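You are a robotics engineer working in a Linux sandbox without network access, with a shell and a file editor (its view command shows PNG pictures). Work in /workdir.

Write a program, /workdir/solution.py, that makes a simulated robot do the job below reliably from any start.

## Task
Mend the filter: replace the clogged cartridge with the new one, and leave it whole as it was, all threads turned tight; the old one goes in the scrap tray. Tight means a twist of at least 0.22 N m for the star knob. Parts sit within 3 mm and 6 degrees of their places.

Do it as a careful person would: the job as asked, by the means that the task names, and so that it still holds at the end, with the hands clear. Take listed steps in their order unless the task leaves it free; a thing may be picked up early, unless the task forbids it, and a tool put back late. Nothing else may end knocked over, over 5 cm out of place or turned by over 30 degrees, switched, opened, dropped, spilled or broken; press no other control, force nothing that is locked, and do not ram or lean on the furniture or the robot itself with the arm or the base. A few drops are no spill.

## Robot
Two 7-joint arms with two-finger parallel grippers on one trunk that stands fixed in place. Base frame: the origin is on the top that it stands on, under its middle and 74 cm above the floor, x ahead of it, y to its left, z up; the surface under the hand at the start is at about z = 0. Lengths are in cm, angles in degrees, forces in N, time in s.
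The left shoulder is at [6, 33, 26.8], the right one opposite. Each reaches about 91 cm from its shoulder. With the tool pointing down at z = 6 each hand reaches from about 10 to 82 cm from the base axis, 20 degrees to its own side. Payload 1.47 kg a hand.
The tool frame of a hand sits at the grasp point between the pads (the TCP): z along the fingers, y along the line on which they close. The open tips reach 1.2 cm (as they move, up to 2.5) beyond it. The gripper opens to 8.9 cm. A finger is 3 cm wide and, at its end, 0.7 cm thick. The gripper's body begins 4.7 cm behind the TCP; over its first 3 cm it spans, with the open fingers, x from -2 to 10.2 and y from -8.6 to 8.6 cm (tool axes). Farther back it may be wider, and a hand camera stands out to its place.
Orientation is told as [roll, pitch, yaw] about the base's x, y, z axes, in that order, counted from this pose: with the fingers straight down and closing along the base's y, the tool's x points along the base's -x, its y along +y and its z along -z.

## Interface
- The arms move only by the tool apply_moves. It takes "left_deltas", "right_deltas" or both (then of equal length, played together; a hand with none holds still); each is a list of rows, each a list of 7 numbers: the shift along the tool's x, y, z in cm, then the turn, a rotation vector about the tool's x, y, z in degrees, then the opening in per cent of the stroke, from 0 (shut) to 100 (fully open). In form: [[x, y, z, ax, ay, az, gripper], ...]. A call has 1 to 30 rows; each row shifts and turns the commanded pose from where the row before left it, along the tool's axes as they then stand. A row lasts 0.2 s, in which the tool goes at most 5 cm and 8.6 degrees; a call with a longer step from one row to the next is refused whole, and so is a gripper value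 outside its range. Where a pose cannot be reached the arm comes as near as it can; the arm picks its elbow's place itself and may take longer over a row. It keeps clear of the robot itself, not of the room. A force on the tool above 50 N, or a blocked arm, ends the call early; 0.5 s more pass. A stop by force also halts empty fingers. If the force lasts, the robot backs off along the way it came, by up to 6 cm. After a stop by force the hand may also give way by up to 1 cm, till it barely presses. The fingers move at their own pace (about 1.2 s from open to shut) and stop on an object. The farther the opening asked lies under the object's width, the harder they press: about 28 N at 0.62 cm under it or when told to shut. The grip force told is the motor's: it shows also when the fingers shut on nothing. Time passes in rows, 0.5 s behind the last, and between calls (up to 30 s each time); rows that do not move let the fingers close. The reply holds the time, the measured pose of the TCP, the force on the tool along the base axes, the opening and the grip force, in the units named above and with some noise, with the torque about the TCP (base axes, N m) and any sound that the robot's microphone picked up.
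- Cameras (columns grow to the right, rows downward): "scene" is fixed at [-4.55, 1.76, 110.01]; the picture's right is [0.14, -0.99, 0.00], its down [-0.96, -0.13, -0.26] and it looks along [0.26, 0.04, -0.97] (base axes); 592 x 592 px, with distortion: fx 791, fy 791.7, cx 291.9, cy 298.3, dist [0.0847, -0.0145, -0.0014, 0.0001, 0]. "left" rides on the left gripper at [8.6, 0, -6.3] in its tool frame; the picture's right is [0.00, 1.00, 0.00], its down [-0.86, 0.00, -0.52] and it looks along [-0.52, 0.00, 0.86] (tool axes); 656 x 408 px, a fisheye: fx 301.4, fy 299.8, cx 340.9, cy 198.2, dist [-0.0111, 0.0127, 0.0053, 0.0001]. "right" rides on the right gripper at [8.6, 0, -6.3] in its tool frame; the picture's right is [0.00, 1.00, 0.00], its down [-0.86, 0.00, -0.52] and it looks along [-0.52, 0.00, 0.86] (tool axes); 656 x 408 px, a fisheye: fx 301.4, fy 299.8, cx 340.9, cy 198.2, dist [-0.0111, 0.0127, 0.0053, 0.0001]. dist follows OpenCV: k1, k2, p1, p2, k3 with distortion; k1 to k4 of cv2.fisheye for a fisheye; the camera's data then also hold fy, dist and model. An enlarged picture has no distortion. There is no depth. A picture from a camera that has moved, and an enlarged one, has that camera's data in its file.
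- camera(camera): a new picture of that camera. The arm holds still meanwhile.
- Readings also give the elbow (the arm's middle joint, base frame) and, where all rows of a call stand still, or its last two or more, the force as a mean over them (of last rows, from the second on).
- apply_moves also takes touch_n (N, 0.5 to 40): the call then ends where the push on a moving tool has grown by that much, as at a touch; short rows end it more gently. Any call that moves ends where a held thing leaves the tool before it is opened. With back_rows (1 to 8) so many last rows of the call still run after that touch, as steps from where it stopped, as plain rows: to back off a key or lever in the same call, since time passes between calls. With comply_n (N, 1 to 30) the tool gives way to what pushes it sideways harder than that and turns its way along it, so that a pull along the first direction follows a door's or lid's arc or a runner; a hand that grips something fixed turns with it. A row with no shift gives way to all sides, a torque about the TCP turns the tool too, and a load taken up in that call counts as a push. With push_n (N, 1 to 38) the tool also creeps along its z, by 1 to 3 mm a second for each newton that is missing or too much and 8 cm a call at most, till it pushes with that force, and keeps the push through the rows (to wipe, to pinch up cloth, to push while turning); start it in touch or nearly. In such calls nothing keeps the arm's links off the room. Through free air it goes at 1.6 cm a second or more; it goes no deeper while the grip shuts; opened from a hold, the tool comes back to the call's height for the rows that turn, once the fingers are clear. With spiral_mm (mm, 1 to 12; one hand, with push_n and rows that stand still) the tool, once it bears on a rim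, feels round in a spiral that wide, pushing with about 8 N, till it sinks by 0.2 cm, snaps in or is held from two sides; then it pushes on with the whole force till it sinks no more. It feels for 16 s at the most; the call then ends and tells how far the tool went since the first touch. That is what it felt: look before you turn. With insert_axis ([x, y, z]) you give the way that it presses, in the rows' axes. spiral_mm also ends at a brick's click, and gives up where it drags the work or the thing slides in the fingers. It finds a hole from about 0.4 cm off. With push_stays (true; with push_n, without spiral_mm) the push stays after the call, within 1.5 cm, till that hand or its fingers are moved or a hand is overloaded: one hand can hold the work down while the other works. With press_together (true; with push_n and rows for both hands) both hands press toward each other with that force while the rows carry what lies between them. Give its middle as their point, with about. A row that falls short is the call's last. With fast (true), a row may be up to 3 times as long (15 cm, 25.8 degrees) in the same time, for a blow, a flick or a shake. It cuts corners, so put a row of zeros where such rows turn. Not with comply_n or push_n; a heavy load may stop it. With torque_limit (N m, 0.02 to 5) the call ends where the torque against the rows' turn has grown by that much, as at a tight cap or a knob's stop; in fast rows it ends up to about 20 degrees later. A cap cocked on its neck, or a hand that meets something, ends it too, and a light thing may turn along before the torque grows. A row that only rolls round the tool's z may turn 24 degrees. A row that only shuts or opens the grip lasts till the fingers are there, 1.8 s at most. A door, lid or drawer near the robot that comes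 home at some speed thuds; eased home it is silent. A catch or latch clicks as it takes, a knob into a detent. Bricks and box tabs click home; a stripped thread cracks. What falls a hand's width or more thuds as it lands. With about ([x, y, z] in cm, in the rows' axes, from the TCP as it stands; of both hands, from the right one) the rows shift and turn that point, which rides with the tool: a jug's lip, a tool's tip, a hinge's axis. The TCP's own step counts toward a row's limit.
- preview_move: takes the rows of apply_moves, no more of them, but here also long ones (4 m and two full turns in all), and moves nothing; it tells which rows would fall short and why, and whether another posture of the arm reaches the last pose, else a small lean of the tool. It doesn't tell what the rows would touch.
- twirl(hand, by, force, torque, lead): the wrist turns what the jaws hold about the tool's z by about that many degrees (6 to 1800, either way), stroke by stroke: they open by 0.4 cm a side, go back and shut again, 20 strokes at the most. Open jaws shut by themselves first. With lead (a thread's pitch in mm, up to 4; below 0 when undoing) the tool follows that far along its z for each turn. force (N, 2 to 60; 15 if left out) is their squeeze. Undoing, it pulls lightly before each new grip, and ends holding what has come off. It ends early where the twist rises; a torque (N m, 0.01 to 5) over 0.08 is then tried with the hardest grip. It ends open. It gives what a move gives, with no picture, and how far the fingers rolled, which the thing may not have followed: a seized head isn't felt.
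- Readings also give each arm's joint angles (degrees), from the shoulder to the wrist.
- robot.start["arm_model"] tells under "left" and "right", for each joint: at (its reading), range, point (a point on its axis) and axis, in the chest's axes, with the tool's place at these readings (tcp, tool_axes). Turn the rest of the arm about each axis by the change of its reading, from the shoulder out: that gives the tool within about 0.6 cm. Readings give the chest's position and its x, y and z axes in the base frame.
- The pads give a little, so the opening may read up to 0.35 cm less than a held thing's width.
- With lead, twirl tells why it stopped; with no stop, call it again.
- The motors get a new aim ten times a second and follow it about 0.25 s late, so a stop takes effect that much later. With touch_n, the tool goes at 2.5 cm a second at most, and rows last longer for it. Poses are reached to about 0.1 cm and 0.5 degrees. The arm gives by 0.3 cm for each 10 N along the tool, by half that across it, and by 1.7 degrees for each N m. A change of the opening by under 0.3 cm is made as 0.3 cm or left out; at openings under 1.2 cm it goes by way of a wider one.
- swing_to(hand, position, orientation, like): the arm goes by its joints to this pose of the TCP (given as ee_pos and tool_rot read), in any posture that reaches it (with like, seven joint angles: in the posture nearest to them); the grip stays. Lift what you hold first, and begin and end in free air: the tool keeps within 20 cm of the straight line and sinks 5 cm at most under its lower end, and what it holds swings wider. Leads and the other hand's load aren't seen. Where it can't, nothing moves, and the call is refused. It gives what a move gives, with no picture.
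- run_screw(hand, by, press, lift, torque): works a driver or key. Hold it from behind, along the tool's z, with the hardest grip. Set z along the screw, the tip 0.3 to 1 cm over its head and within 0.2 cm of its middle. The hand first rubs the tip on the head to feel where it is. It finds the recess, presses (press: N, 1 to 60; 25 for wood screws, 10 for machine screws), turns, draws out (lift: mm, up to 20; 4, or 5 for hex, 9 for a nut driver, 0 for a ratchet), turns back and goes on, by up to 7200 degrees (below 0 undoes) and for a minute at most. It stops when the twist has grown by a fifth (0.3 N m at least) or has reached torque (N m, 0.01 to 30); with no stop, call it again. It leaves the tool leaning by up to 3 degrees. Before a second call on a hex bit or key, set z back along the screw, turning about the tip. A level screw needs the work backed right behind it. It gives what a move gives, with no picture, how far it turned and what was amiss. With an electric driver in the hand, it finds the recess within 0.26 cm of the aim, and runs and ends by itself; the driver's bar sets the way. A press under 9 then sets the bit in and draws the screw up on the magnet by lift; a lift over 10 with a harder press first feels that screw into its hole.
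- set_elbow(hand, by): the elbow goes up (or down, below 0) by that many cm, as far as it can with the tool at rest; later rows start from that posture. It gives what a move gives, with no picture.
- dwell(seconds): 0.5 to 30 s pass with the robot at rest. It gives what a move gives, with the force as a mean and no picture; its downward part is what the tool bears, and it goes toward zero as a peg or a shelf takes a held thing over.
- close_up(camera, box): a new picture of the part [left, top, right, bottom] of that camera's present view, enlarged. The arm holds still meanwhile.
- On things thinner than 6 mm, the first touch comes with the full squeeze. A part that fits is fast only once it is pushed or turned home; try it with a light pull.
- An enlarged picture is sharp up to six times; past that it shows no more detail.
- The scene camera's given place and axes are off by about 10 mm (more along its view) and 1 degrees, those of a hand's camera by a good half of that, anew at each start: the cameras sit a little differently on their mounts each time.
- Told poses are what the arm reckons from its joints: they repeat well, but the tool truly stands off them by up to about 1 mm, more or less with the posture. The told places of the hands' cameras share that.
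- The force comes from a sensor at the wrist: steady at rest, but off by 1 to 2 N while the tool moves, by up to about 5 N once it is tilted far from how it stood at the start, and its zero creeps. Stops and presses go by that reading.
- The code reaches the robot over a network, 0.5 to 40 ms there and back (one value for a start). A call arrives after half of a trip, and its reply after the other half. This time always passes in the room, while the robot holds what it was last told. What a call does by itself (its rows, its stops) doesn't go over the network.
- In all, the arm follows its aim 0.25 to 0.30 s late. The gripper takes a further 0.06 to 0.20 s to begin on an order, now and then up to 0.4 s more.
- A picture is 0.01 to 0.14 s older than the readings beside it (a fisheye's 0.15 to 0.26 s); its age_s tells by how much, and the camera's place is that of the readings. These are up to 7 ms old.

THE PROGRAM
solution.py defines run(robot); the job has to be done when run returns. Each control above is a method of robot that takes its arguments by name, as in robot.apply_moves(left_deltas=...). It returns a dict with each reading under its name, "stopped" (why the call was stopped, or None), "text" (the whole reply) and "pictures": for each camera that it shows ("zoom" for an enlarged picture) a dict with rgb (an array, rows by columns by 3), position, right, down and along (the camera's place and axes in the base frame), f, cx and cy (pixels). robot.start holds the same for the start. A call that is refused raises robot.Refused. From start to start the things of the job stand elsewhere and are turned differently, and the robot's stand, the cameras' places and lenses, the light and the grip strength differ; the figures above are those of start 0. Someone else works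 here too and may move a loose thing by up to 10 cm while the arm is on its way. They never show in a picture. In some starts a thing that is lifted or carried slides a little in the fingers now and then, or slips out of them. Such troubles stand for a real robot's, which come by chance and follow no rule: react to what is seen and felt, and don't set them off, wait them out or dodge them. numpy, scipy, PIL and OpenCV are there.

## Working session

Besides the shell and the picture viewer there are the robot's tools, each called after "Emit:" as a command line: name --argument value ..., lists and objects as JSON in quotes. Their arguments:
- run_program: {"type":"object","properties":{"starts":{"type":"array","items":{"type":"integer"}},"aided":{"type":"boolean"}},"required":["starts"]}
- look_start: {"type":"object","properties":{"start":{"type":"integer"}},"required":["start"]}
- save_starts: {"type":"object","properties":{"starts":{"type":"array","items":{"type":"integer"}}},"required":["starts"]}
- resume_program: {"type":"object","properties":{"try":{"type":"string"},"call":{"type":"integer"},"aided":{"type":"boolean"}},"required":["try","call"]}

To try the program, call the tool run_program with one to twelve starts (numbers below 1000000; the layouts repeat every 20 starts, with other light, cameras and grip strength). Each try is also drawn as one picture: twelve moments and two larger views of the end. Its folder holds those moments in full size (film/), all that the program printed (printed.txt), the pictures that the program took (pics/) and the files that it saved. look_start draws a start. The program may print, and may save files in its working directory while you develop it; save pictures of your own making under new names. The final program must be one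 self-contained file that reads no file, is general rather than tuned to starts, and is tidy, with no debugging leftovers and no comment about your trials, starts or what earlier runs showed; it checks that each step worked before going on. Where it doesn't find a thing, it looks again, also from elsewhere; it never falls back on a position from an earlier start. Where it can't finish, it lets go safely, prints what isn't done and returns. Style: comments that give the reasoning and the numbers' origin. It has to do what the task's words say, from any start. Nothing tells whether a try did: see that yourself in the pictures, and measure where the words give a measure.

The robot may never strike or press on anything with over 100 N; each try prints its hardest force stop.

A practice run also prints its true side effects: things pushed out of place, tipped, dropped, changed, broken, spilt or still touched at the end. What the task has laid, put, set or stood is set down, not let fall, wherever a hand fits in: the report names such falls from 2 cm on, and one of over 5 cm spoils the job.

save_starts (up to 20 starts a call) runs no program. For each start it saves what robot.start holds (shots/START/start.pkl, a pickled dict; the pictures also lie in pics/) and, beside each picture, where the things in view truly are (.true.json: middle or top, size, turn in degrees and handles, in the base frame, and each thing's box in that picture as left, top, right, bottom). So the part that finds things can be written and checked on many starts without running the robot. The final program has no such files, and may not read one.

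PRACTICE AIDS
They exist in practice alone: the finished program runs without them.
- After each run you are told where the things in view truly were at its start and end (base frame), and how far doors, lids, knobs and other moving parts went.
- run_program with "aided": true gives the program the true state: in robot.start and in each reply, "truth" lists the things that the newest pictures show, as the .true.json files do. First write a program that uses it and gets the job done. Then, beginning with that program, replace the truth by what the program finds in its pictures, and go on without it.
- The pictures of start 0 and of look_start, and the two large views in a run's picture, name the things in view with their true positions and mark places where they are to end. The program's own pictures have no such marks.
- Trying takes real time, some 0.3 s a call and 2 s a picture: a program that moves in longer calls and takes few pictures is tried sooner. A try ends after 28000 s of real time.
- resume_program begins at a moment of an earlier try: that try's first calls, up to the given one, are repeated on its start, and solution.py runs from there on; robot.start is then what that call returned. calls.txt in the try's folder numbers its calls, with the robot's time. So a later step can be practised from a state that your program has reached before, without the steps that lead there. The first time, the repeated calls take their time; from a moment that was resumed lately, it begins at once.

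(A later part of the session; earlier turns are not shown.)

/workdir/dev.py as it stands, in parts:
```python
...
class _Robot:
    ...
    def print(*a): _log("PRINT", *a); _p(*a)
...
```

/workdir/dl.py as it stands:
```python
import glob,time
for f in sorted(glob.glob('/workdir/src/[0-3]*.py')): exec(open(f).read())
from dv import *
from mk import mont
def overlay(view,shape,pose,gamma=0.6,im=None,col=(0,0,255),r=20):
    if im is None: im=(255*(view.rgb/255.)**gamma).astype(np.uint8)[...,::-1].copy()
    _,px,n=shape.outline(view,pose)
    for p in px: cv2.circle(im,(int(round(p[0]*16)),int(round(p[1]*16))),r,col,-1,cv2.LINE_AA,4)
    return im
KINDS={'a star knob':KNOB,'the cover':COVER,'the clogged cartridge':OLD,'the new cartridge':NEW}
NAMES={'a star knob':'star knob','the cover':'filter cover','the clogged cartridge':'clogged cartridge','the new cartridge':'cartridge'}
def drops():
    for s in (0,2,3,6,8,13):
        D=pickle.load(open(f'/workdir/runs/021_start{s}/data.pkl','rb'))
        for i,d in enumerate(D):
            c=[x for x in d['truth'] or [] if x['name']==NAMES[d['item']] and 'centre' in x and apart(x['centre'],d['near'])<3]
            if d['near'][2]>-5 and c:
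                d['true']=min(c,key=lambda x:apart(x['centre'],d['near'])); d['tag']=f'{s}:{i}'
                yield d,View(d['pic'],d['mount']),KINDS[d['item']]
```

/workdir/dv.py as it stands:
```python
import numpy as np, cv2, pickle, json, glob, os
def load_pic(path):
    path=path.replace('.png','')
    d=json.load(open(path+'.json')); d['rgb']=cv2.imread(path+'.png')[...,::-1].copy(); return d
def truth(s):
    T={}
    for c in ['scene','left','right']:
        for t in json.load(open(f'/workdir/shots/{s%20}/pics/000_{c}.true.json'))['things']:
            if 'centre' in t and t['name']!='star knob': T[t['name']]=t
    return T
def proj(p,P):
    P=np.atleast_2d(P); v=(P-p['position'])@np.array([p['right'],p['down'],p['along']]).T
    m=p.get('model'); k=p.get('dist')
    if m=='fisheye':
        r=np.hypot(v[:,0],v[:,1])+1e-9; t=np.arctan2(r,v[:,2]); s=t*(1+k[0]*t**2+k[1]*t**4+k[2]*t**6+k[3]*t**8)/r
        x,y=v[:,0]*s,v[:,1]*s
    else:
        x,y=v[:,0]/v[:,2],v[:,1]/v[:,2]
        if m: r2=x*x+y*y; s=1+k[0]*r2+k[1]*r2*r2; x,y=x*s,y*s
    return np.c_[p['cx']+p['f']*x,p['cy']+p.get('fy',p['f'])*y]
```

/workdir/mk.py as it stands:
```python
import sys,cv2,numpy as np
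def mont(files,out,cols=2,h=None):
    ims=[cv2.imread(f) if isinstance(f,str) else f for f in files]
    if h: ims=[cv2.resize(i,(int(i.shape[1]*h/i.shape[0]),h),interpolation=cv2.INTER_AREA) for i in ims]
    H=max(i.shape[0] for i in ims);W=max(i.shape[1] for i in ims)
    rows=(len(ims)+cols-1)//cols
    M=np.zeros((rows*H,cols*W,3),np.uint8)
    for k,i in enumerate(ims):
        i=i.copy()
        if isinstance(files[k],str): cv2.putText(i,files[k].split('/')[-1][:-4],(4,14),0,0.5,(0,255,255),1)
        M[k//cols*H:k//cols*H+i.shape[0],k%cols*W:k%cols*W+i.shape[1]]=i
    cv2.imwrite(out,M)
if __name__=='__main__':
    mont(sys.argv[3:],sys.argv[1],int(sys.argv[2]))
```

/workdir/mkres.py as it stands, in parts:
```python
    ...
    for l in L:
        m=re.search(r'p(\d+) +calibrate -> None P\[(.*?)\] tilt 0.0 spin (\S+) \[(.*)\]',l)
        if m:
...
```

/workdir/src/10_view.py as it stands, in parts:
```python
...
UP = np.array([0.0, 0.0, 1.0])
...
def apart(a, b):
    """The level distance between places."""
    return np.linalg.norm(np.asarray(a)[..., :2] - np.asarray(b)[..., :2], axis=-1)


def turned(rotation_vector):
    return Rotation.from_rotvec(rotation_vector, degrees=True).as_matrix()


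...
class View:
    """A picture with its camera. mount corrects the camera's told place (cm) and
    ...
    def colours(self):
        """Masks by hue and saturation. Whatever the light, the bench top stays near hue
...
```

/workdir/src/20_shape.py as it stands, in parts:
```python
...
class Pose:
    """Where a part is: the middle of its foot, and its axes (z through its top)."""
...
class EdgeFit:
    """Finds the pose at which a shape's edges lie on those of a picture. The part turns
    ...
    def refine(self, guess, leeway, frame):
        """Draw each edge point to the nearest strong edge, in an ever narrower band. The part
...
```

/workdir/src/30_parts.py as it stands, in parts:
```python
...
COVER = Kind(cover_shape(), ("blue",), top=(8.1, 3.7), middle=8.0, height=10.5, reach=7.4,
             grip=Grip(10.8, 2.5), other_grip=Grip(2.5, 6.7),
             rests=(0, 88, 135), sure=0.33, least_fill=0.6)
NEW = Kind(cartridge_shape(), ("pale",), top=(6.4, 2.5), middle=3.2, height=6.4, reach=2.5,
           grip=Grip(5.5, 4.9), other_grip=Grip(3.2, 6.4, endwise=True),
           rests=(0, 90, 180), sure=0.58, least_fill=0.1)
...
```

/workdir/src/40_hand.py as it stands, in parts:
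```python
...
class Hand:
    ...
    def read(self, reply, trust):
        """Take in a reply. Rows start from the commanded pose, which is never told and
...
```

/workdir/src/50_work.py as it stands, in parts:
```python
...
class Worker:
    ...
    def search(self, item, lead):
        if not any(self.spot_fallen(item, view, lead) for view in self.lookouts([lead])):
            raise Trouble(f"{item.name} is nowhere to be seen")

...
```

Emit:
run_program --starts '[0,4]' --aided true

```text
start 0: the program ran to its end; ended at 1463 s after 490 calls; force stops 0; side effects: none; picture: runs/023_start0/film.png
truly, at the start (base frame, cm): cartridge middle [34.2, 32.8, 3.2], turned 28.0 degrees; filter cover middle [29.0, 12.0, 7.7], turned -90.0 degrees; star knob middle [29.0, 18.2, 12.0], turned -90.0 degrees; star knob middle [29.0, 5.8, 12.0], turned -90.0 degrees; clogged cartridge middle [29.0, 12.0, 6.2], turned -90.0 degrees; scrap tray top [21.6, -13.9, 0.4], turned -72.0 degrees; leaflet middle [54.5, 0.7, 13.3], turned -73.0 degrees; scrap tray middle [21.6, -13.9, 1.5], turned -72.0 degrees
truly, at the end (base frame, cm): cartridge middle [29.0, 11.9, 6.2], turned -61.0 degrees; filter cover middle [29.0, 12.0, 7.7], turned -90.0 degrees; star knob middle [29.0, 18.2, 12.0], turned 55.0 degrees; star knob middle [29.0, 5.8, 12.0], turned 63.0 degrees; clogged cartridge middle [22.0, -14.1, 3.6], turned -122.0 degrees; scrap tray top [21.6, -13.9, 0.4], turned -72.0 degrees; white strainer block middle [25.5, -80.5, 0.7], turned -90.0 degrees

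start 4: the program ran to its end; ended at 1413 s after 453 calls; force stops 0; side effects: none; picture: runs/023_start4/film.png
truly, at the start (base frame, cm): cartridge middle [37.0, 27.9, 3.2], turned -174.0 degrees; filter cover middle [29.0, 12.0, 7.7], turned -90.0 degrees; star knob middle [29.0, 18.2, 12.0], turned -90.0 degrees; star knob middle [29.0, 5.8, 12.0], turned -90.0 degrees; clogged cartridge middle [29.0, 12.0, 6.2], turned -90.0 degrees; scrap tray top [20.6, -15.0, 0.4], turned -84.0 degrees; scrap tray middle [20.6, -15.0, 1.5], turned -84.0 degrees; leaflet middle [58.3, 17.3, 13.3], turned -107.0 degrees
truly, at the end (base frame, cm): cartridge middle [29.0, 12.0, 6.2], turned 97.0 degrees; filter cover middle [29.0, 12.0, 7.7], turned -90.0 degrees; star knob middle [29.0, 18.2, 12.0], turned 54.0 degrees; star knob middle [29.0, 5.8, 12.0], turned 77.0 degrees; clogged cartridge middle [21.0, -16.1, 3.6], turned -123.0 degrees; scrap tray top [20.6, -15.0, 0.4], turned -84.0 degrees; white strainer block middle [25.5, -80.5, 0.7], turned -90.0 degrees
```

```bash
cd /workdir && ./lg 023_start0 130 | grep -v "fd(\|check_load\|let_go\|lower(" | cut -c8- | sed -n '1,400p' | awk '{ if ($0 ~ / fs /) { n=$NF; printf "%s ", n } else if ($0 ~ / fh /) printf "h%s ", $NF; else print }' | cut -c1-200; ./ev 023
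```

```text
0  p2  park(left)
1  p2  swing([14.3, 63.9, 38.0], tool(-105)) [14.28, 63.87, 37.98] gap 8.88
1  p2  park(right)
2  p2  swing([14.3, -63.92, 38.0], tool(105)) [14.28, -63.92, 38.02] gap 8.88
#5  p3  elbow [18.9, -33.9, 17.1, 127.6, 9.8, 85.1, -10.5]
#9  p5  fit_standing(rise=1.00) -> (P[28.38, 12.73, 1.7] spin -90, 0.60) 
#9  p5  calibrate()
#13  p6  fit_standing(reach=1.80, rise=2) -> (P[28.19, 18.6, 9.94] spin 30, 0.89) 
#13  p6  fit_standing(reach=1.80, rise=2) -> (P[28.18, 6.19, 9.89] spin 30, 0.92) 
#15  p6  elbow [34.9, -32.2, 7.1, 150.7, 4.3, 61.5, 121.0]
#18  p7  fit_standing(reach=1.80, rise=2) -> (P[28.88, 17.26, 10.44] spin 30, 0.93) 
#18  p7  fit_standing(reach=1.80, rise=2) -> (P[28.89, 4.82, 10.44] spin 30, 0.87) 
#22  p7  elbow [61.2, -33.4, -16.1, 144.0, -9.5, 68.6, -31.1]
#25  p8  fit_standing(reach=1.80, rise=2) -> (P[29.04, 18.2, 10.49] spin 30, 0.87) 
#25  p8  fit_standing(reach=1.80, rise=2) -> (P[29.05, 5.78, 10.53] spin 30, 0.91) 
#27  p8  elbow [62.5, -31.4, -18.5, 149.1, -11.0, 61.5, -125.5]
#30  p9  fit_standing(reach=1.80, rise=2) -> (P[29.1, 18.2, 10.5] spin -30, 0.86) 
#30  p9  fit_standing(reach=1.80, rise=2) -> (P[29.07, 5.79, 10.48] spin -30, 0.85) 
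#34  p10  fit_standing(reach=1.80, rise=2) -> (P[29.05, 18.15, 10.55] spin -30, 0.85) 
#38  p11  fit_standing(reach=1.80, rise=2) -> (P[29.07, 5.78, 10.53] spin 30, 0.85) 
#38  p11  calibrate P[29.06, 12.0, 0.0] spin -90 [-0.07 -0.57 -0.96  0.13 -0.27 -0.09]
#38  p11  survey()
#42  p12  spot_tray(.) -> True [21.0, -13.0, 0.4]
#44  p13  fit_standing(rise=0.00) -> (P[34.28, 32.88, 0.0] spin 0, 0.87) 
#47  p14  spot_tray(.) -> False [21.0, -13.0, 0.4]
#50  p15  spot_tray(.) -> True [21.0, -14.0, 0.4]
#52  p15  elbow [14.2, -35.1, 19.7, 127.7, 11.4, 85.8, 122.5]
#54  p16  spot_tray(.) -> True [22.0, -16.0, 0.4]
#54  p16  park(left)
#55  p16  swing([14.3, 63.9, 38.0], tool(-105)) [14.21, 63.94, 38.04] gap 8.88
#55  p16  calibrate()
#58  p16  elbow [-99.9, -5.5, 161.5, 92.2, 1.9, 82.4, -21.5]
#59  p16  swing([29.06, 12.0, 34.0], tool(-97)) [29.11, 11.99, 34.03] gap 8.88
#62  p17  fit_standing(reach=1.80, rise=2) -> (P[29.16, 18.38, 10.21] spin 30, 0.92) 
#62  p17  fit_standing(reach=1.80, rise=2) -> (P[29.1, 5.92, 10.03] spin 30, 0.85) 
#66  p18  fit_standing(reach=1.80, rise=2) -> (P[28.76, 18.54, 10.49] spin 30, 0.89) 
#66  p18  fit_standing(reach=1.80, rise=2) -> (P[28.7, 6.13, 10.46] spin -29, 0.85) 
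#72  p19  fit_standing(reach=1.80, rise=2) -> (P[28.86, 18.24, 10.47] spin -30, 0.91) 
#72  p19  fit_standing(reach=1.80, rise=2) -> (P[28.82, 5.84, 10.49] spin -29, 0.89) 
#76  p20  fit_standing(reach=1.80, rise=2) -> (P[28.84, 18.32, 10.45] spin 29, 0.90) 
#76  p20  fit_standing(reach=1.80, rise=2) -> (P[28.79, 5.9, 10.47] spin -30, 0.93) 
#81  p21  fit_standing(reach=1.80, rise=2) -> (P[28.82, 18.31, 10.55] spin 30, 0.87) 
#85  p22  fit_standing(reach=1.80, rise=2) -> (P[28.84, 5.88, 10.56] spin 30, 0.88) 
#85  p22  calibrate P[28.83, 12.07, 0.0] spin -90 [-0.31  0.2  -0.3  0.34 -0.07  0.32]
#85  p22  survey()
#89  p22  elbow [44.2, 5.8, 20.4, 92.0, -2.3, 82.6, 136.7]
#91  p23  spot_tray(.) -> False [22.0, -16.0, 0.4]
#93  p23  elbow [40.2, 5.6, 24.5, 92.4, -2.4, 82.3, 46.9]
#95  p24  spot_tray(.) -> True [21.0, -14.0, 0.4]
#97  p24  elbow [36.2, 6.0, 28.7, 92.3, -2.6, 82.4, -43.0]
#99  p25  spot_tray(.) -> True [21.0, -14.0, 0.4]
#101 p25  elbow [31.9, 6.2, 33.5, 92.3, -3.5, 82.4, -132.4]
#103 p26  spot_tray(.) -> False [21.0, -14.0, 0.4]
#103 p26  unscrew(-1)
#103 p26  park(right)
#104 p26  swing([14.3, -63.92, 38.0], tool(105)) [14.24, -63.94, 37.98] gap 8.88
#107 p26  elbow [18.7, -41.2, 11.7, 150.7, 8.1, 70.2, -65.2]
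#112 p27  fit_standing(rise=1.00) -> (P[29.07, 18.17, 10.57] spin 30, 0.87) 
#118 p27  twirl(-1800, torque=0.80) ->  [29.02, 18.19, 13.7] gap 5.04 rolled -980.0
#119 p27  twirl(-1800, torque=0.80) ->  [28.99, 18.17, 13.97] gap 5.04 rolled -720.0
#120 p27  twirl(-1800, torque=0.80) -> it has come off its thread and is still held [28.98, 18.2, 14.62] gap 3.36 rolled -5
#120 p27  set_aside()
#120 p27  free_spot((), ()) -> S([46.0, 34.0, 0.0] yaw -179 tilt 0 most 30) 
h0.85 #131 p29  set_down(S([46.0, 34.0, 0.0] yaw -179 tilt 0 most 30))
h0.83 h0.82 #140 p31  lower -> 0.05 
#145 p32  fit_standing(rise=0.00) -> (P[45.99, 33.94, 0.0] spin -180, 0.89) 
#145 p32  set_down -> True 
#145 p32  set_aside -> True 
#145 p32  unscrew(1)
#148 p32  elbow [25.0, -23.9, 22.4, 138.5, 9.6, 64.1, -48.5]
#154 p33  fit_standing(rise=1.00) -> (P[29.06, 5.76, 10.54] spin 30, 0.86) 
#159 p33  twirl(-1800, torque=0.80) ->  [28.98, 5.8, 13.68] gap 5.04 rolled -960.0
#160 p33  twirl(-1800, torque=0.80) ->  [28.96, 5.77, 13.95] gap 5.04 rolled -720.0
#161 p33  twirl(-1800, torque=0.80) -> it has come off its thread and is still held [28.97, 5.77, 14.61] gap 3.36 rolled -5
#161 p33  set_aside()
#161 p33  free_spot((), ()) -> S([30.0, 44.0, 0.0] yaw -155 tilt 0 most 30) 
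h0.82 #171 p35  set_down(S([30.0, 44.0, 0.0] yaw -155 tilt 0 most 30))
h0.83 h0.80 #180 p37  lower -> 0.03 
#185 p38  fit_standing(rise=0.00) -> (P[30.06, 43.98, 0.0] spin -96, 0.89) 
#185 p38  set_down -> True 
#185 p38  set_aside -> True 
#185 p38  pick(cover, [28.83, 12.07, 0.0])
#185 p38  choose_grasp(cover, [28.83, 12.07, 0.0], ()) -> G(left h10.8 turn 180 lean 0) 
#192 p39  fit_standing(rise=1.00) -> (P[29.06, 12.04, 2.36] spin -90, 0.79) 
#199 p40  fit_standing(rise=1.00) -> (P[29.08, 11.99, 2.4] spin -90, 0.69) 
#206 p40  close_on(cover, G(left h10.8 turn 180 lean 0)) -> True 
#206 p40  set_aside()
#206 p40  free_spot((), ()) -> S([60.0, 34.0, 0.0] yaw -179 tilt 0 most 30) 
#209 p40  elbow [17.6, 16.1, -24.2, 70.7, 6.7, 94.1, -4.3]
#213 p41  elbow [22.2, 14.5, -26.2, 100.2, 7.1, 66.7, -4.7]
h0.71 #217 p42  set_down(S([60.0, 34.0, 0.0] yaw -179 tilt 0 most 30))
h0.71 h0.71 #226 p44  lower -> -0.18 
#231 p45  fit_standing(rise=0.00) -> (P[60.01, 34.04, 0.0] spin 1, 0.76) 
#231 p45  set_down -> True 
#231 p45  set_aside -> True 
#231 p45  scrap_old()
#231 p45  pick(clogged, [21.0, -14.0, 0.4])
#231 p45  choose_grasp(clogged, [21.0, -14.0, 0.4], ()) -> G(left h5.5 turn 140 lean 0) 
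#238 p46  fit_standing(rise=1.00) -> (P[29.06, 12.03, 2.97] spin -90, 0.80) 
#245 p47  fit_standing(rise=1.00) -> (P[29.06, 12.03, 3.02] spin -90, 0.79) 
#252 p47  close_on(clogged, G(left h5.5 turn 140 lean 0)) -> True 
#252 p47  put_in_tray()
#256 p48  spot_tray(.) -> True [22.0, -14.0, 0.4]
h0.81 #263 p50  set_down(S([22.0, -14.0, 0.4] yaw 108 tilt 0 most 30))
h0.79 h0.87 #272 p52  lower -> 0.06 
#277 p53  fit_standing(rise=1.00) -> (P[22.05, -14.03, 0.41] spin -122, 0.90) 
#277 p53  set_down -> True 
#280 p54  is_in_tray([22.05, -14.03, 3.61]) -> True 
#280 p54  put_in_tray -> True 
#280 p54  fit_part(new, 3.00, 6.50)
#280 p54  pick(new, [28.83, 12.07, 0.0])
#280 p54  choose_grasp(new, [28.83, 12.07, 0.0], ()) -> G(left h5.5 turn 180 lean 0) 
#286 p55  fit_standing(rise=0.00) -> (P[34.22, 32.8, 0.0] spin 0, 0.90) 
#292 p56  fit_standing(rise=0.00) -> (P[34.2, 32.8, 0.0] spin 0, 0.85) 
#296 p56  close_on(new, G(left h5.5 turn 180 lean 0)) -> True 
#296 p56  fit_load(0, 3.00, 6.50)
h0.76 h0.76 #304 p58  well_held() -> True 
h0.31 h0.31 #313 p60  lower -> 1.11 
h0.76 #316 p61  well_held() -> True 
h0.62 #320 p62  lower -> -0.22 
#320 p62  fit_load -> True 
#325 p63  fit_standing(rise=1.00) -> (P[29.09, 11.99, 3.0] spin -90, 0.79) 
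#325 p63  is_seated(new, 0, 3.00) -> True 
#325 p63  fit_part(cover, 2.40, 10.90)
#325 p63  pick(cover, [28.83, 12.07, 0.0])
#325 p63  choose_grasp(cover, [28.83, 12.07, 0.0], ()) -> G(left h10.8 turn 180 lean 0) 
#328 p63  elbow [28.3, 16.0, -33.4, 99.5, 9.6, 67.7, -6.5]
#333 p64  fit_standing(rise=0.00) -> (P[59.99, 34.03, 0.0] spin 1, 0.74) 
#340 p65  fit_standing(rise=0.00) -> (P[60.02, 34.05, 0.0] spin 1, 0.68) 
#346 p65  close_on(cover, G(left h10.8 turn 180 lean 0)) -> True 
#346 p65  fit_load(0, 2.40, 10.90)
h0.71 h0.74 #355 p67  well_held() -> True 
h0.73 #363 p68  lower -> 1.09 
h0.74 #366 p69  well_held() -> True 
h0.74 #374 p70  lower -> -0.08 
#374 p70  fit_load -> True 
#379 p71  fit_standing(rise=1.00) -> (P[29.06, 12.07, 2.38] spin -90, 0.80) 
#379 p71  is_seated(cover, 0, 2.40) -> True 
#379 p71  screw_knob_on(1, alone=True)
#379 p71  pick(second, [28.83, 12.07, 0.0])
#379 p71  choose_grasp(second, [28.83, 12.07, 0.0], ()) -> G(left h2.8 turn 200 lean 0) 
#382 p71  elbow [-4.2, -44.8, -16.9, 152.3, -12.3, 71.8, 7.4]
#387 p72  fit_standing(rise=0.00) -> (P[30.06, 44.0, 0.0] spin -96, 0.89) 
#394 p73  fit_standing(rise=0.00) -> (P[30.09, 44.01, 0.0] spin -96, 0.85) 
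#398 p73  close_on(second, G(left h2.8 turn 200 lean 0)) -> True 
#398 p73  fit_load(1, 11.20, 14.00)
h0.83 h0.84 #406 p75  well_held() -> True 
h0.83 #413 p76  lower -> 0.07 
#413 p76  fit_load -> True 
#414 p76  twirl(1800, 0.35) ->  [29.02, 5.76, 13.73] gap 5.04 rolled 1020.0
#415 p76  twirl(1800, 0.35) ->  [28.92, 5.81, 13.39] gap 5.04 rolled 900.0
#416 p76  twirl(1800, 0.35) -> the twist at the wrist rose to the torque asked for [29.0, 5.77, 13.25] gap 4.96 rolled 362.
#417 p76  twirl(-110, torque=0.80) ->  [29.0, 5.81, 13.28] gap 4.83 rolled -110.0
#420 p77  fit_standing(rise=1.00) -> (P[29.07, 5.83, 10.53] spin -174, 0.91) 
#420 p77  is_seated(second, 1, 10.50) -> True 
#420 p77  screw_knob_on(-1, alone=False)
#420 p77  pick(first, [28.83, 12.07, 0.0])
#420 p77  choose_grasp(first, [28.83, 12.07, 0.0], ()) -> G(left h2.8 turn 180 lean 0) 
#427 p78  fit_standing(rise=0.00) -> (P[46.0, 33.94, 0.0] spin -180, 0.87) 
#434 p79  fit_standing(rise=0.00) -> (P[46.0, 33.95, 0.0] spin -180, 0.83) 
#441 p79  close_on(first, G(left h2.8 turn 180 lean 0)) -> True 
#441 p79  fit_load(-1, 11.20, 14.00)
h0.79 h0.79 #449 p81  well_held() -> True 
h0.80 #453 p82  lower -> 0.08 
#453 p82  fit_load -> True 
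#454 p82  twirl(1800, 0.35) ->  [29.0, 18.14, 13.77] gap 5.04 rolled 1050.0
#455 p82  twirl(1800, 0.35) ->  [28.98, 18.22, 13.52] gap 5.04 rolled 900.0
#456 p82  twirl(1800, 0.35) -> the twist at the wrist rose to the torque asked for [28.99, 18.19, 13.48] gap 4.96 rolled 20
#459 p83  fit_standing(rise=1.00) -> (P[29.08, 18.16, 10.56] spin 127, 0.91) 
#459 p83  is_seated(first, -1, 10.50) -> True 
#459 p83  tighten_both()
#466 p84  fit_standing(rise=1.00) -> (P[29.06, 5.78, 10.53] spin 6, 0.92) 
#472 p84  twirl(180, 0.45) -> the twist at the wrist rose to the torque asked for [29.01, 5.88, 13.29] gap 4.96 rolled 1.0
#475 p85  fit_standing(rise=1.00) -> (P[29.04, 5.79, 10.5] spin 3, 0.92) 
#475 p85  is_seated(second, 1, 10.50) -> True 
#482 p86  fit_standing(rise=1.00) -> (P[29.08, 18.2, 10.53] spin 7, 0.92) 
#485 p86  twirl(180, 0.45) -> the twist at the wrist rose to the torque asked for [29.03, 18.26, 13.32] gap 4.96 rolled 7.0
#488 p87  fit_standing(rise=1.00) -> (P[29.06, 18.18, 10.54] spin 55, 0.91) 
#488 p87  is_seated(first, -1, 10.50) -> True 
#488 p87  park(left)
#490 p87  swing([14.3, 63.9, 38.0], tool(-105)) [14.3, 63.89, 38.0] gap 4.96
#490 p87  END cpu 30.506417013
== 023_start0 1463.5 #490 p87  END cpu 30.506417013
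 832.5 #313 p60  check_load() -> False held P[-0.15, -0.04, 5.46] tilt 179.2 spin 0 lean 0.8 gap 4.93
== 023_start4 1413.0 #453 p83  END cpu 28.747533624
 814.6 #298 p58  check_load() -> False held P[-0.03, -0.02, 5.51] tilt 179.9 spin -0 lean 0.0 gap 4.91
```

```bash
cd /workdir && ./lg 023_start0 200 | sed -n '/fit_load(0, 3.00/,/is_seated/p;/fit_load(0, 2.40/,/is_seated/p' | cut -c8-; ./lg 023_start4 200 | sed -n '/fit_load(0, 3.00/,/is_seated/p' | cut -c8-;  ./lg 023_start4 | grep "lower ->"; ls runs/023_start0/pics/*.png | sed -n '58,64p'; P=$(ls runs/023_start0/pics/*.png | sed -n '58,63p'); python -c "
from mk import mont
import sys
mont(sys.argv[1:],'v/a.png',3,420)" $P
```

```text
#296 p56  fit_load(0, 3.00, 6.50)
#300 p57  fh 0.76 
#300 p57  check_load() -> True held P[-0.17, -0.1, 5.46] tilt 179.2 spin 0 lean 0.8 gap 4.93
#302 p57  fd(11.97, 0.50) -> False [28.98, 12.0, 11.94] gap 4.93
#304 p58  fh 0.76 
#304 p58  check_load() -> True held P[-0.15, -0.04, 5.46] tilt 179.2 spin 0 lean 0.8 gap 4.93
#304 p58  well_held() -> True 
#304 p58  lower(S([29.06, 12.0, 3.0] yaw 90 tilt 0 most 30), 6.50)
#309 p58  fd(7.88, 0.20) -> True [29.02, 11.94, 9.58] gap 4.93
#311 p59  fh 0.31 
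#313 p60  fh 0.31 
#313 p60  check_load() -> False held P[-0.15, -0.04, 5.46] tilt 179.2 spin 0 lean 0.8 gap 4.93
#313 p60  lower -> 1.11 
#316 p61  fh 0.76 
#316 p61  check_load() -> True held P[-0.14, -0.02, 5.45] tilt 179.1 spin 0 lean 0.8 gap 4.93
#316 p61  well_held() -> True 
#316 p61  lower(S([29.06, 12.0, 3.0] yaw 90 tilt 0 most 30), 6.50)
#318 p61  fd(7.87, 0.20) -> True [29.05, 11.89, 8.5] gap 4.93
#320 p62  fh 0.62 
#320 p62  check_load() -> True held P[-0.5, 0.01, 5.44] tilt 172.7 spin 0 lean 7.3 gap 4.93
#320 p62  lower -> -0.22 
#320 p62  fit_load -> True 
#320 p62  let_go()
#325 p63  fit_standing(rise=1.00) -> (P[29.09, 11.99, 3.0] spin -90, 0.79) 
#325 p63  is_seated(new, 0, 3.00) -> True 
#346 p65  fit_load(0, 2.40, 10.90)
#350 p66  fh 0.71 
#350 p66  check_load() -> True held P[-0.24, -0.06, 10.82] tilt 179.2 spin 0 lean 0.8 gap 2.48
#353 p66  fd(21.73, 0.50) -> False [29.04, 11.95, 21.69] gap 2.48
#355 p67  fh 0.74 
#355 p67  check_load() -> True held P[-0.28, -0.09, 10.84] tilt 178.8 spin 0 lean 1.2 gap 2.48
#355 p67  well_held() -> True 
#355 p67  lower(S([29.06, 12.0, 2.4] yaw 90 tilt 0 most 30), 10.90)
#361 p67  fd(12.65, 0.20) -> True [28.96, 11.89, 14.4] gap 2.48
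#363 p68  fh 0.73 
#363 p68  check_load() -> True held P[-0.32, 0.0, 10.85] tilt 178.5 spin 0 lean 1.3 gap 2.48
#363 p68  lower -> 1.09 
#366 p69  fh 0.74 
#366 p69  check_load() -> True held P[-0.35, 0.02, 10.88] tilt 178.3 spin 0 lean 1.5 gap 2.48
#366 p69  well_held() -> True 
#366 p69  lower(S([29.06, 12.0, 2.4] yaw 90 tilt 0 most 30), 10.90)
#372 p69  fd(12.72, 0.20) -> True [29.02, 12.06, 13.23] gap 2.48
#374 p70  fh 0.74 
#374 p70  check_load() -> True held P[-0.31, 0.06, 10.83] tilt 178.5 spin 0 lean 1.3 gap 2.48
#374 p70  lower -> -0.08 
#374 p70  fit_load -> True 
#374 p70  let_go()
#379 p71  fit_standing(rise=1.00) -> (P[29.06, 12.07, 2.38] spin -90, 0.80) 
#379 p71  is_seated(cover, 0, 2.40) -> True 
#292 p56  fit_load(0, 3.00, 6.50)
#296 p57  fh 0.47 
#298 p58  fh 0.44 
#298 p58  check_load() -> False held P[-0.03, -0.02, 5.51] tilt 179.9 spin -0 lean 0.0 gap 4.91
#300 p58  fd(12.01, 0.50) -> False [29.0, 12.0, 11.97] gap 4.91
#302 p59  fh 0.72 
#302 p59  check_load() -> True held P[-0.07, -0.03, 5.49] tilt 179.5 spin -0 lean 0.5 gap 4.91
#302 p59  well_held() -> True 
#302 p59  lower(S([29.02, 12.05, 3.0] yaw 90 tilt 0 most 30), 6.50)
#304 p59  fd(7.89, 0.20) -> True [28.97, 12.03, 8.57] gap 4.91
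#306 p60  fh 0.67 
#306 p60  check_load() -> True held P[-0.0, -0.02, 5.47] tilt 179.9 spin -0 lean 0.1 gap 4.91
#306 p60  lower -> 0.08 
#306 p60  fit_load -> True 
#306 p60  let_go()
#311 p61  fit_standing(rise=1.00) -> (P[28.98, 12.07, 3.02] spin -90, 0.79) 
#311 p61  is_seated(new, 0, 3.00) -> True 
 419.5 #136 p31  lower -> 0.06 
 653.1 #178 p37  lower -> -0.02 
 708.1 #218 p44  lower -> -0.06 
 770.3 #266 p52  lower -> 0.08 
 828.8 #306 p60  lower -> 0.08 
 883.3 #340 p66  lower -> 0.14 
 941.1 #378 p72  lower -> 0.09 
1169.5 #413 p78  lower -> 0.08 
runs/023_start0/pics/337_zoom.png
runs/023_start0/pics/342_zoom.png
runs/023_start0/pics/349_zoom.png
runs/023_start0/pics/351_zoom.png
runs/023_start0/pics/354_zoom.png
runs/023_start0/pics/358_zoom.png
runs/023_start0/pics/363_zoom.png
```

View /workdir/v/a.png

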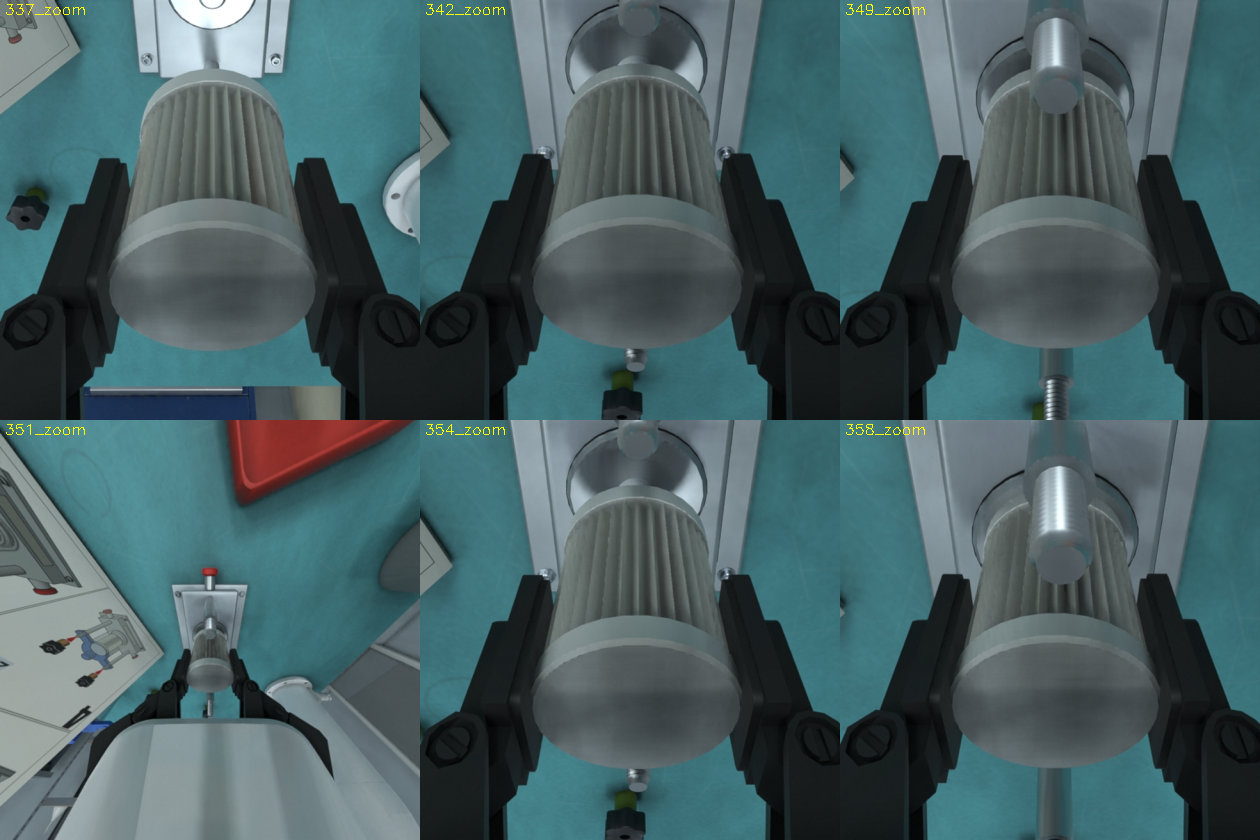

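```bash
cd /workdir && for r in runs/014_start*; do echo "$(basename $r) $(grep 'calibrate ->' $r/log.txt | sed 's/.*None P//; s/tilt 0.0//' | tr '\n' ' ')"; sed -n '/fit_load(0, 3.00/,/fit_load ->/p;/fit_load(0, 2.40/,/fit_load ->/p' $r/log.txt | grep -B1 "lower ->" | grep -v "^--" | sed 's/.*held P//; s/tilt.*lean/lean/; s/.*lower/ lower/; s/gap.*//' | tr '\n' ' '; echo; done; grep -A12 "def cartridge_shape" old/src1/30_parts.py; grep -A22 "def fit_held" old/src1/30_parts.py
```

```text
014_start0 [29.06, 12.0, 0.0]  spin -90.0 [-0.05 -0.54 -0.98  0.06 -0.21 -0.19] [28.83, 12.08, 0.0]  spin -89.9 [-0.23  0.17 -0.31  0.4   0.23  0.45] 
[-0.17, -0.07, 5.51] lean 1.0   lower -> 0.04  [-0.2, -0.02, 10.85] lean 0.4   lower -> 1.43  [-0.24, -0.04, 10.88] lean 0.7   lower -> 0.08  
014_start1 [53.1, -5.91, 0.0]  spin 0.0 [ 0.46 -0.17 -0.84 -0.7   0.03 -0.19] [53.05, -6.0, 0.0]  spin 0.1 [-0.01  0.47  0.31  0.63  0.43  0.24] 
[-0.14, -0.06, 5.48] lean 1.4   lower -> 0.03  [-0.14, -0.1, 11.09] lean 0.6   lower -> 0.03  
014_start11 [29.01, 6.98, 0.0]  spin -90.1 [-0.13 -0.33 -0.26  0.16 -0.03 -0.09] [29.05, 6.82, 0.0]  spin -90.1 [-0.86  0.29 -1.1   0.19 -0.3   0.1 ] 
[0.09, -0.02, 6.9] lean 0.5   lower -> 0.07  [-0.0, 0.05, 5.46] lean 0.5   lower -> 0.05  [-0.07, -0.06, 10.81] lean 0.4   lower -> -0.03  
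014_start18 [24.0, -8.1, 0.0]  spin -90.1 [-0.01 -0.28  0.27  0.73  0.23  0.22] [23.97, -7.95, 0.0]  spin -89.9 [-0.74 -0.02  1.51 -0.2  -0.19 -0.08] 
[1.44, -0.01, 5.23] lean -14.4   lower -> 0.08  [-0.5, -0.03, 5.59] lean 2.5   lower -> -0.05  [-0.15, -0.04, 10.85] lean 0.2   lower -> -0.00  
014_start2 [28.82, -2.95, 0.0]  spin 89.9 [-0.39  0.02 -1.6  -0.34 -0.6   0.58] [29.05, -2.98, 0.0]  spin 90.0 [ 0.14 -0.31 -1.45 -0.63 -0.17  0.17] 
[-0.1, -0.0, 5.45] lean 0.9   lower -> 0.05  [0.09, -0.15, 10.81] lean 0.8   lower -> -0.03  
014_start3 [24.06, 7.07, 0.0]  spin -89.9 [-0.5   0.11 -0.85 -0.01  0.58 -0.09] [23.88, 6.99, 0.0]  spin -90.1 [ 0.2  -0.19 -1.37  0.43 -0.05 -0.25] 
[-0.21, -0.05, 5.5] lean 1.2   lower -> 0.00  [-0.2, -0.01, 10.83] lean 0.7   lower -> 0.03  
014_start4 [29.04, 12.05, 0.0]  spin 90.0 [-0.58  0.24  0.12  0.08  0.12  0.42] [28.94, 11.92, 0.0]  spin 89.9 [-0.05  0.05 -0.63 -0.22 -0.08 -0.32] 

014_start5 [28.95, 1.94, 0.0]  spin 90.0 [ 0.77 -0.37  0.57  0.38  0.25  0.23] 

014_start6 [28.98, 12.07, 0.0]  spin -89.9 [ 0.28  0.57 -0.42 -0.34 -0.39  0.35] [28.91, 11.92, 0.0]  spin -90.0 [ 0.22  0.23 -0.06 -0.02 -0.26  0.02] 
[-0.09, 0.01, 5.45] lean 0.5   lower -> 0.08  [-0.09, -0.0, 10.76] lean 0.2   lower -> 0.03  
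014_start7 [29.02, 12.09, 0.0]  spin -90.0 [-0.19  0.17  1.24  0.92 -0.27  0.26] [28.93, 11.89, 0.0]  spin -89.9 [ 0.06 -0.37 -0.37 -0.52 -0.    0.13] 

014_start8 [24.05, 6.97, 0.0]  spin 89.9 [ 0.24 -0.09  0.9  -0.26  0.13 -0.12] [23.94, 7.1, 0.0]  spin 90.0 [ 0.07 -0.14  0.33 -0.46 -0.4  -0.49] 
[-0.17, -0.04, 5.5] lean 0.7   lower -> 0.04  [-0.17, -0.1, 10.8] lean 0.3   lower -> 0.04  
014_start9 [29.04, 7.02, 0.0]  spin 90.1 [-0.6   0.15 -0.87 -0.11 -0.05  0.08] [28.88, 6.91, 0.0]  spin 89.9 [ 0.16  0.36 -0.52  0.05 -0.5  -0.1 ] 
[-0.28, -0.03, 5.52] lean 1.4   lower -> -0.03  
def fit_held(view, kind, guess, tool):
    """The pose of a part between the pads, where it can only slide along the tool's x and z
    and swing about its y."""
    fit = EdgeFit(view, kind.shape, guess, pivot=UP * kind.top[0], frame=tool)
    return fit.best({0: spread(0.6, 0.2), 2: np.arange(-0.4, 2.5, 0.2), 4: spread(18, 6)},
                    [1, 0.2, 2, 0.3, 15, 0])
```

```bash
cd /workdir && cat > t7.py <<'E'
from dl import *
import re
# residuals per edge of held parts, at the pose known from the pick
def calls(run):
    L=open(f'runs/{run}/log.txt').read().split('\n'); P=sorted(glob.glob(f'runs/{run}/pics/*.png'))
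    st=pickle.load(open(sorted(glob.glob(f'runs/{run}/state_*.pkl'),key=lambda f:int(f.split('_')[-1][:-4]))[-1],'rb'))
    return L,P,st
def toolof(pic):
    r,d,a=[np.array(pic[k]) for k in ('right','down','along')]
    return None
ims=[]
for run,names in (('023_start0',('342','337')),('023_start4',())):
    L,P,st=calls(run)
    for l in L:
        m=re.search(r'p(\d+) +fit_held\(\) -> \(P(\[.*?\]) tilt (\S+) spin (\S+), (\S+)\)',l)
        if not m or float(m[5])<0.6: continue
        p=P[int(m[1])]; foot=np.array(eval(m[2]))
        if apart(foot,[29,12])>0.5 or not (6<foot[2]<7 or 10.5<foot[2]<11.5): continue
        v=View(load_pic(p),st['mount']['left']); k=NEW if foot[2]<7 else COVER
        if foot[2]>10.5 and v.colours['blue'].mean()<0.05: continue
        f=EdgeFit(v,k,UP*k.top[0],foot+UP*k.top[0])
        g=Pose(foot,turned(UP*float(m[4])))
        a,sa=f.refine(g,[1,1,1,0,0,0],np.eye(3)); b,sb=f.refine(g,[1,1,1,10,10,0],np.eye(3))
        print(run,p[-12:],'fixed',a.foot.round(2),round(sa.mean(),2),'free',b.foot.round(2),round(b.tilt,1),round(sb.mean(),2))
        ims.append(overlay(v,k.shape,a,r=14))
mont([ims[0],ims[2]],'v/a.png',2)
E
python t7.py
```

```text
023_start0 342_zoom.png fixed [29.05 12.06  6.51] 0.74 free [29.02 12.08  6.5 ] 0.4 0.76
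023_start0 354_zoom.png fixed [29.12 12.    6.51] 0.74 free [29.09 12.01  6.52] 0.4 0.76
023_start0 394_zoom.png fixed [29.12 12.01 10.92] 0.72 free [29.16 12.12 10.88] 0.7 0.73
023_start0 406_zoom.png fixed [29.08 11.88 10.97] 0.73 free [29.12 11.89 10.97] 0.3 0.74
023_start4 340_zoom.png fixed [29.01 12.03  6.45] 0.72 free [29.01 12.07  6.45] 0.3 0.73
023_start4 374_zoom.png fixed [28.98 12.03 10.93] 0.7 free [29.03 11.99 10.95] 0.5 0.7
```

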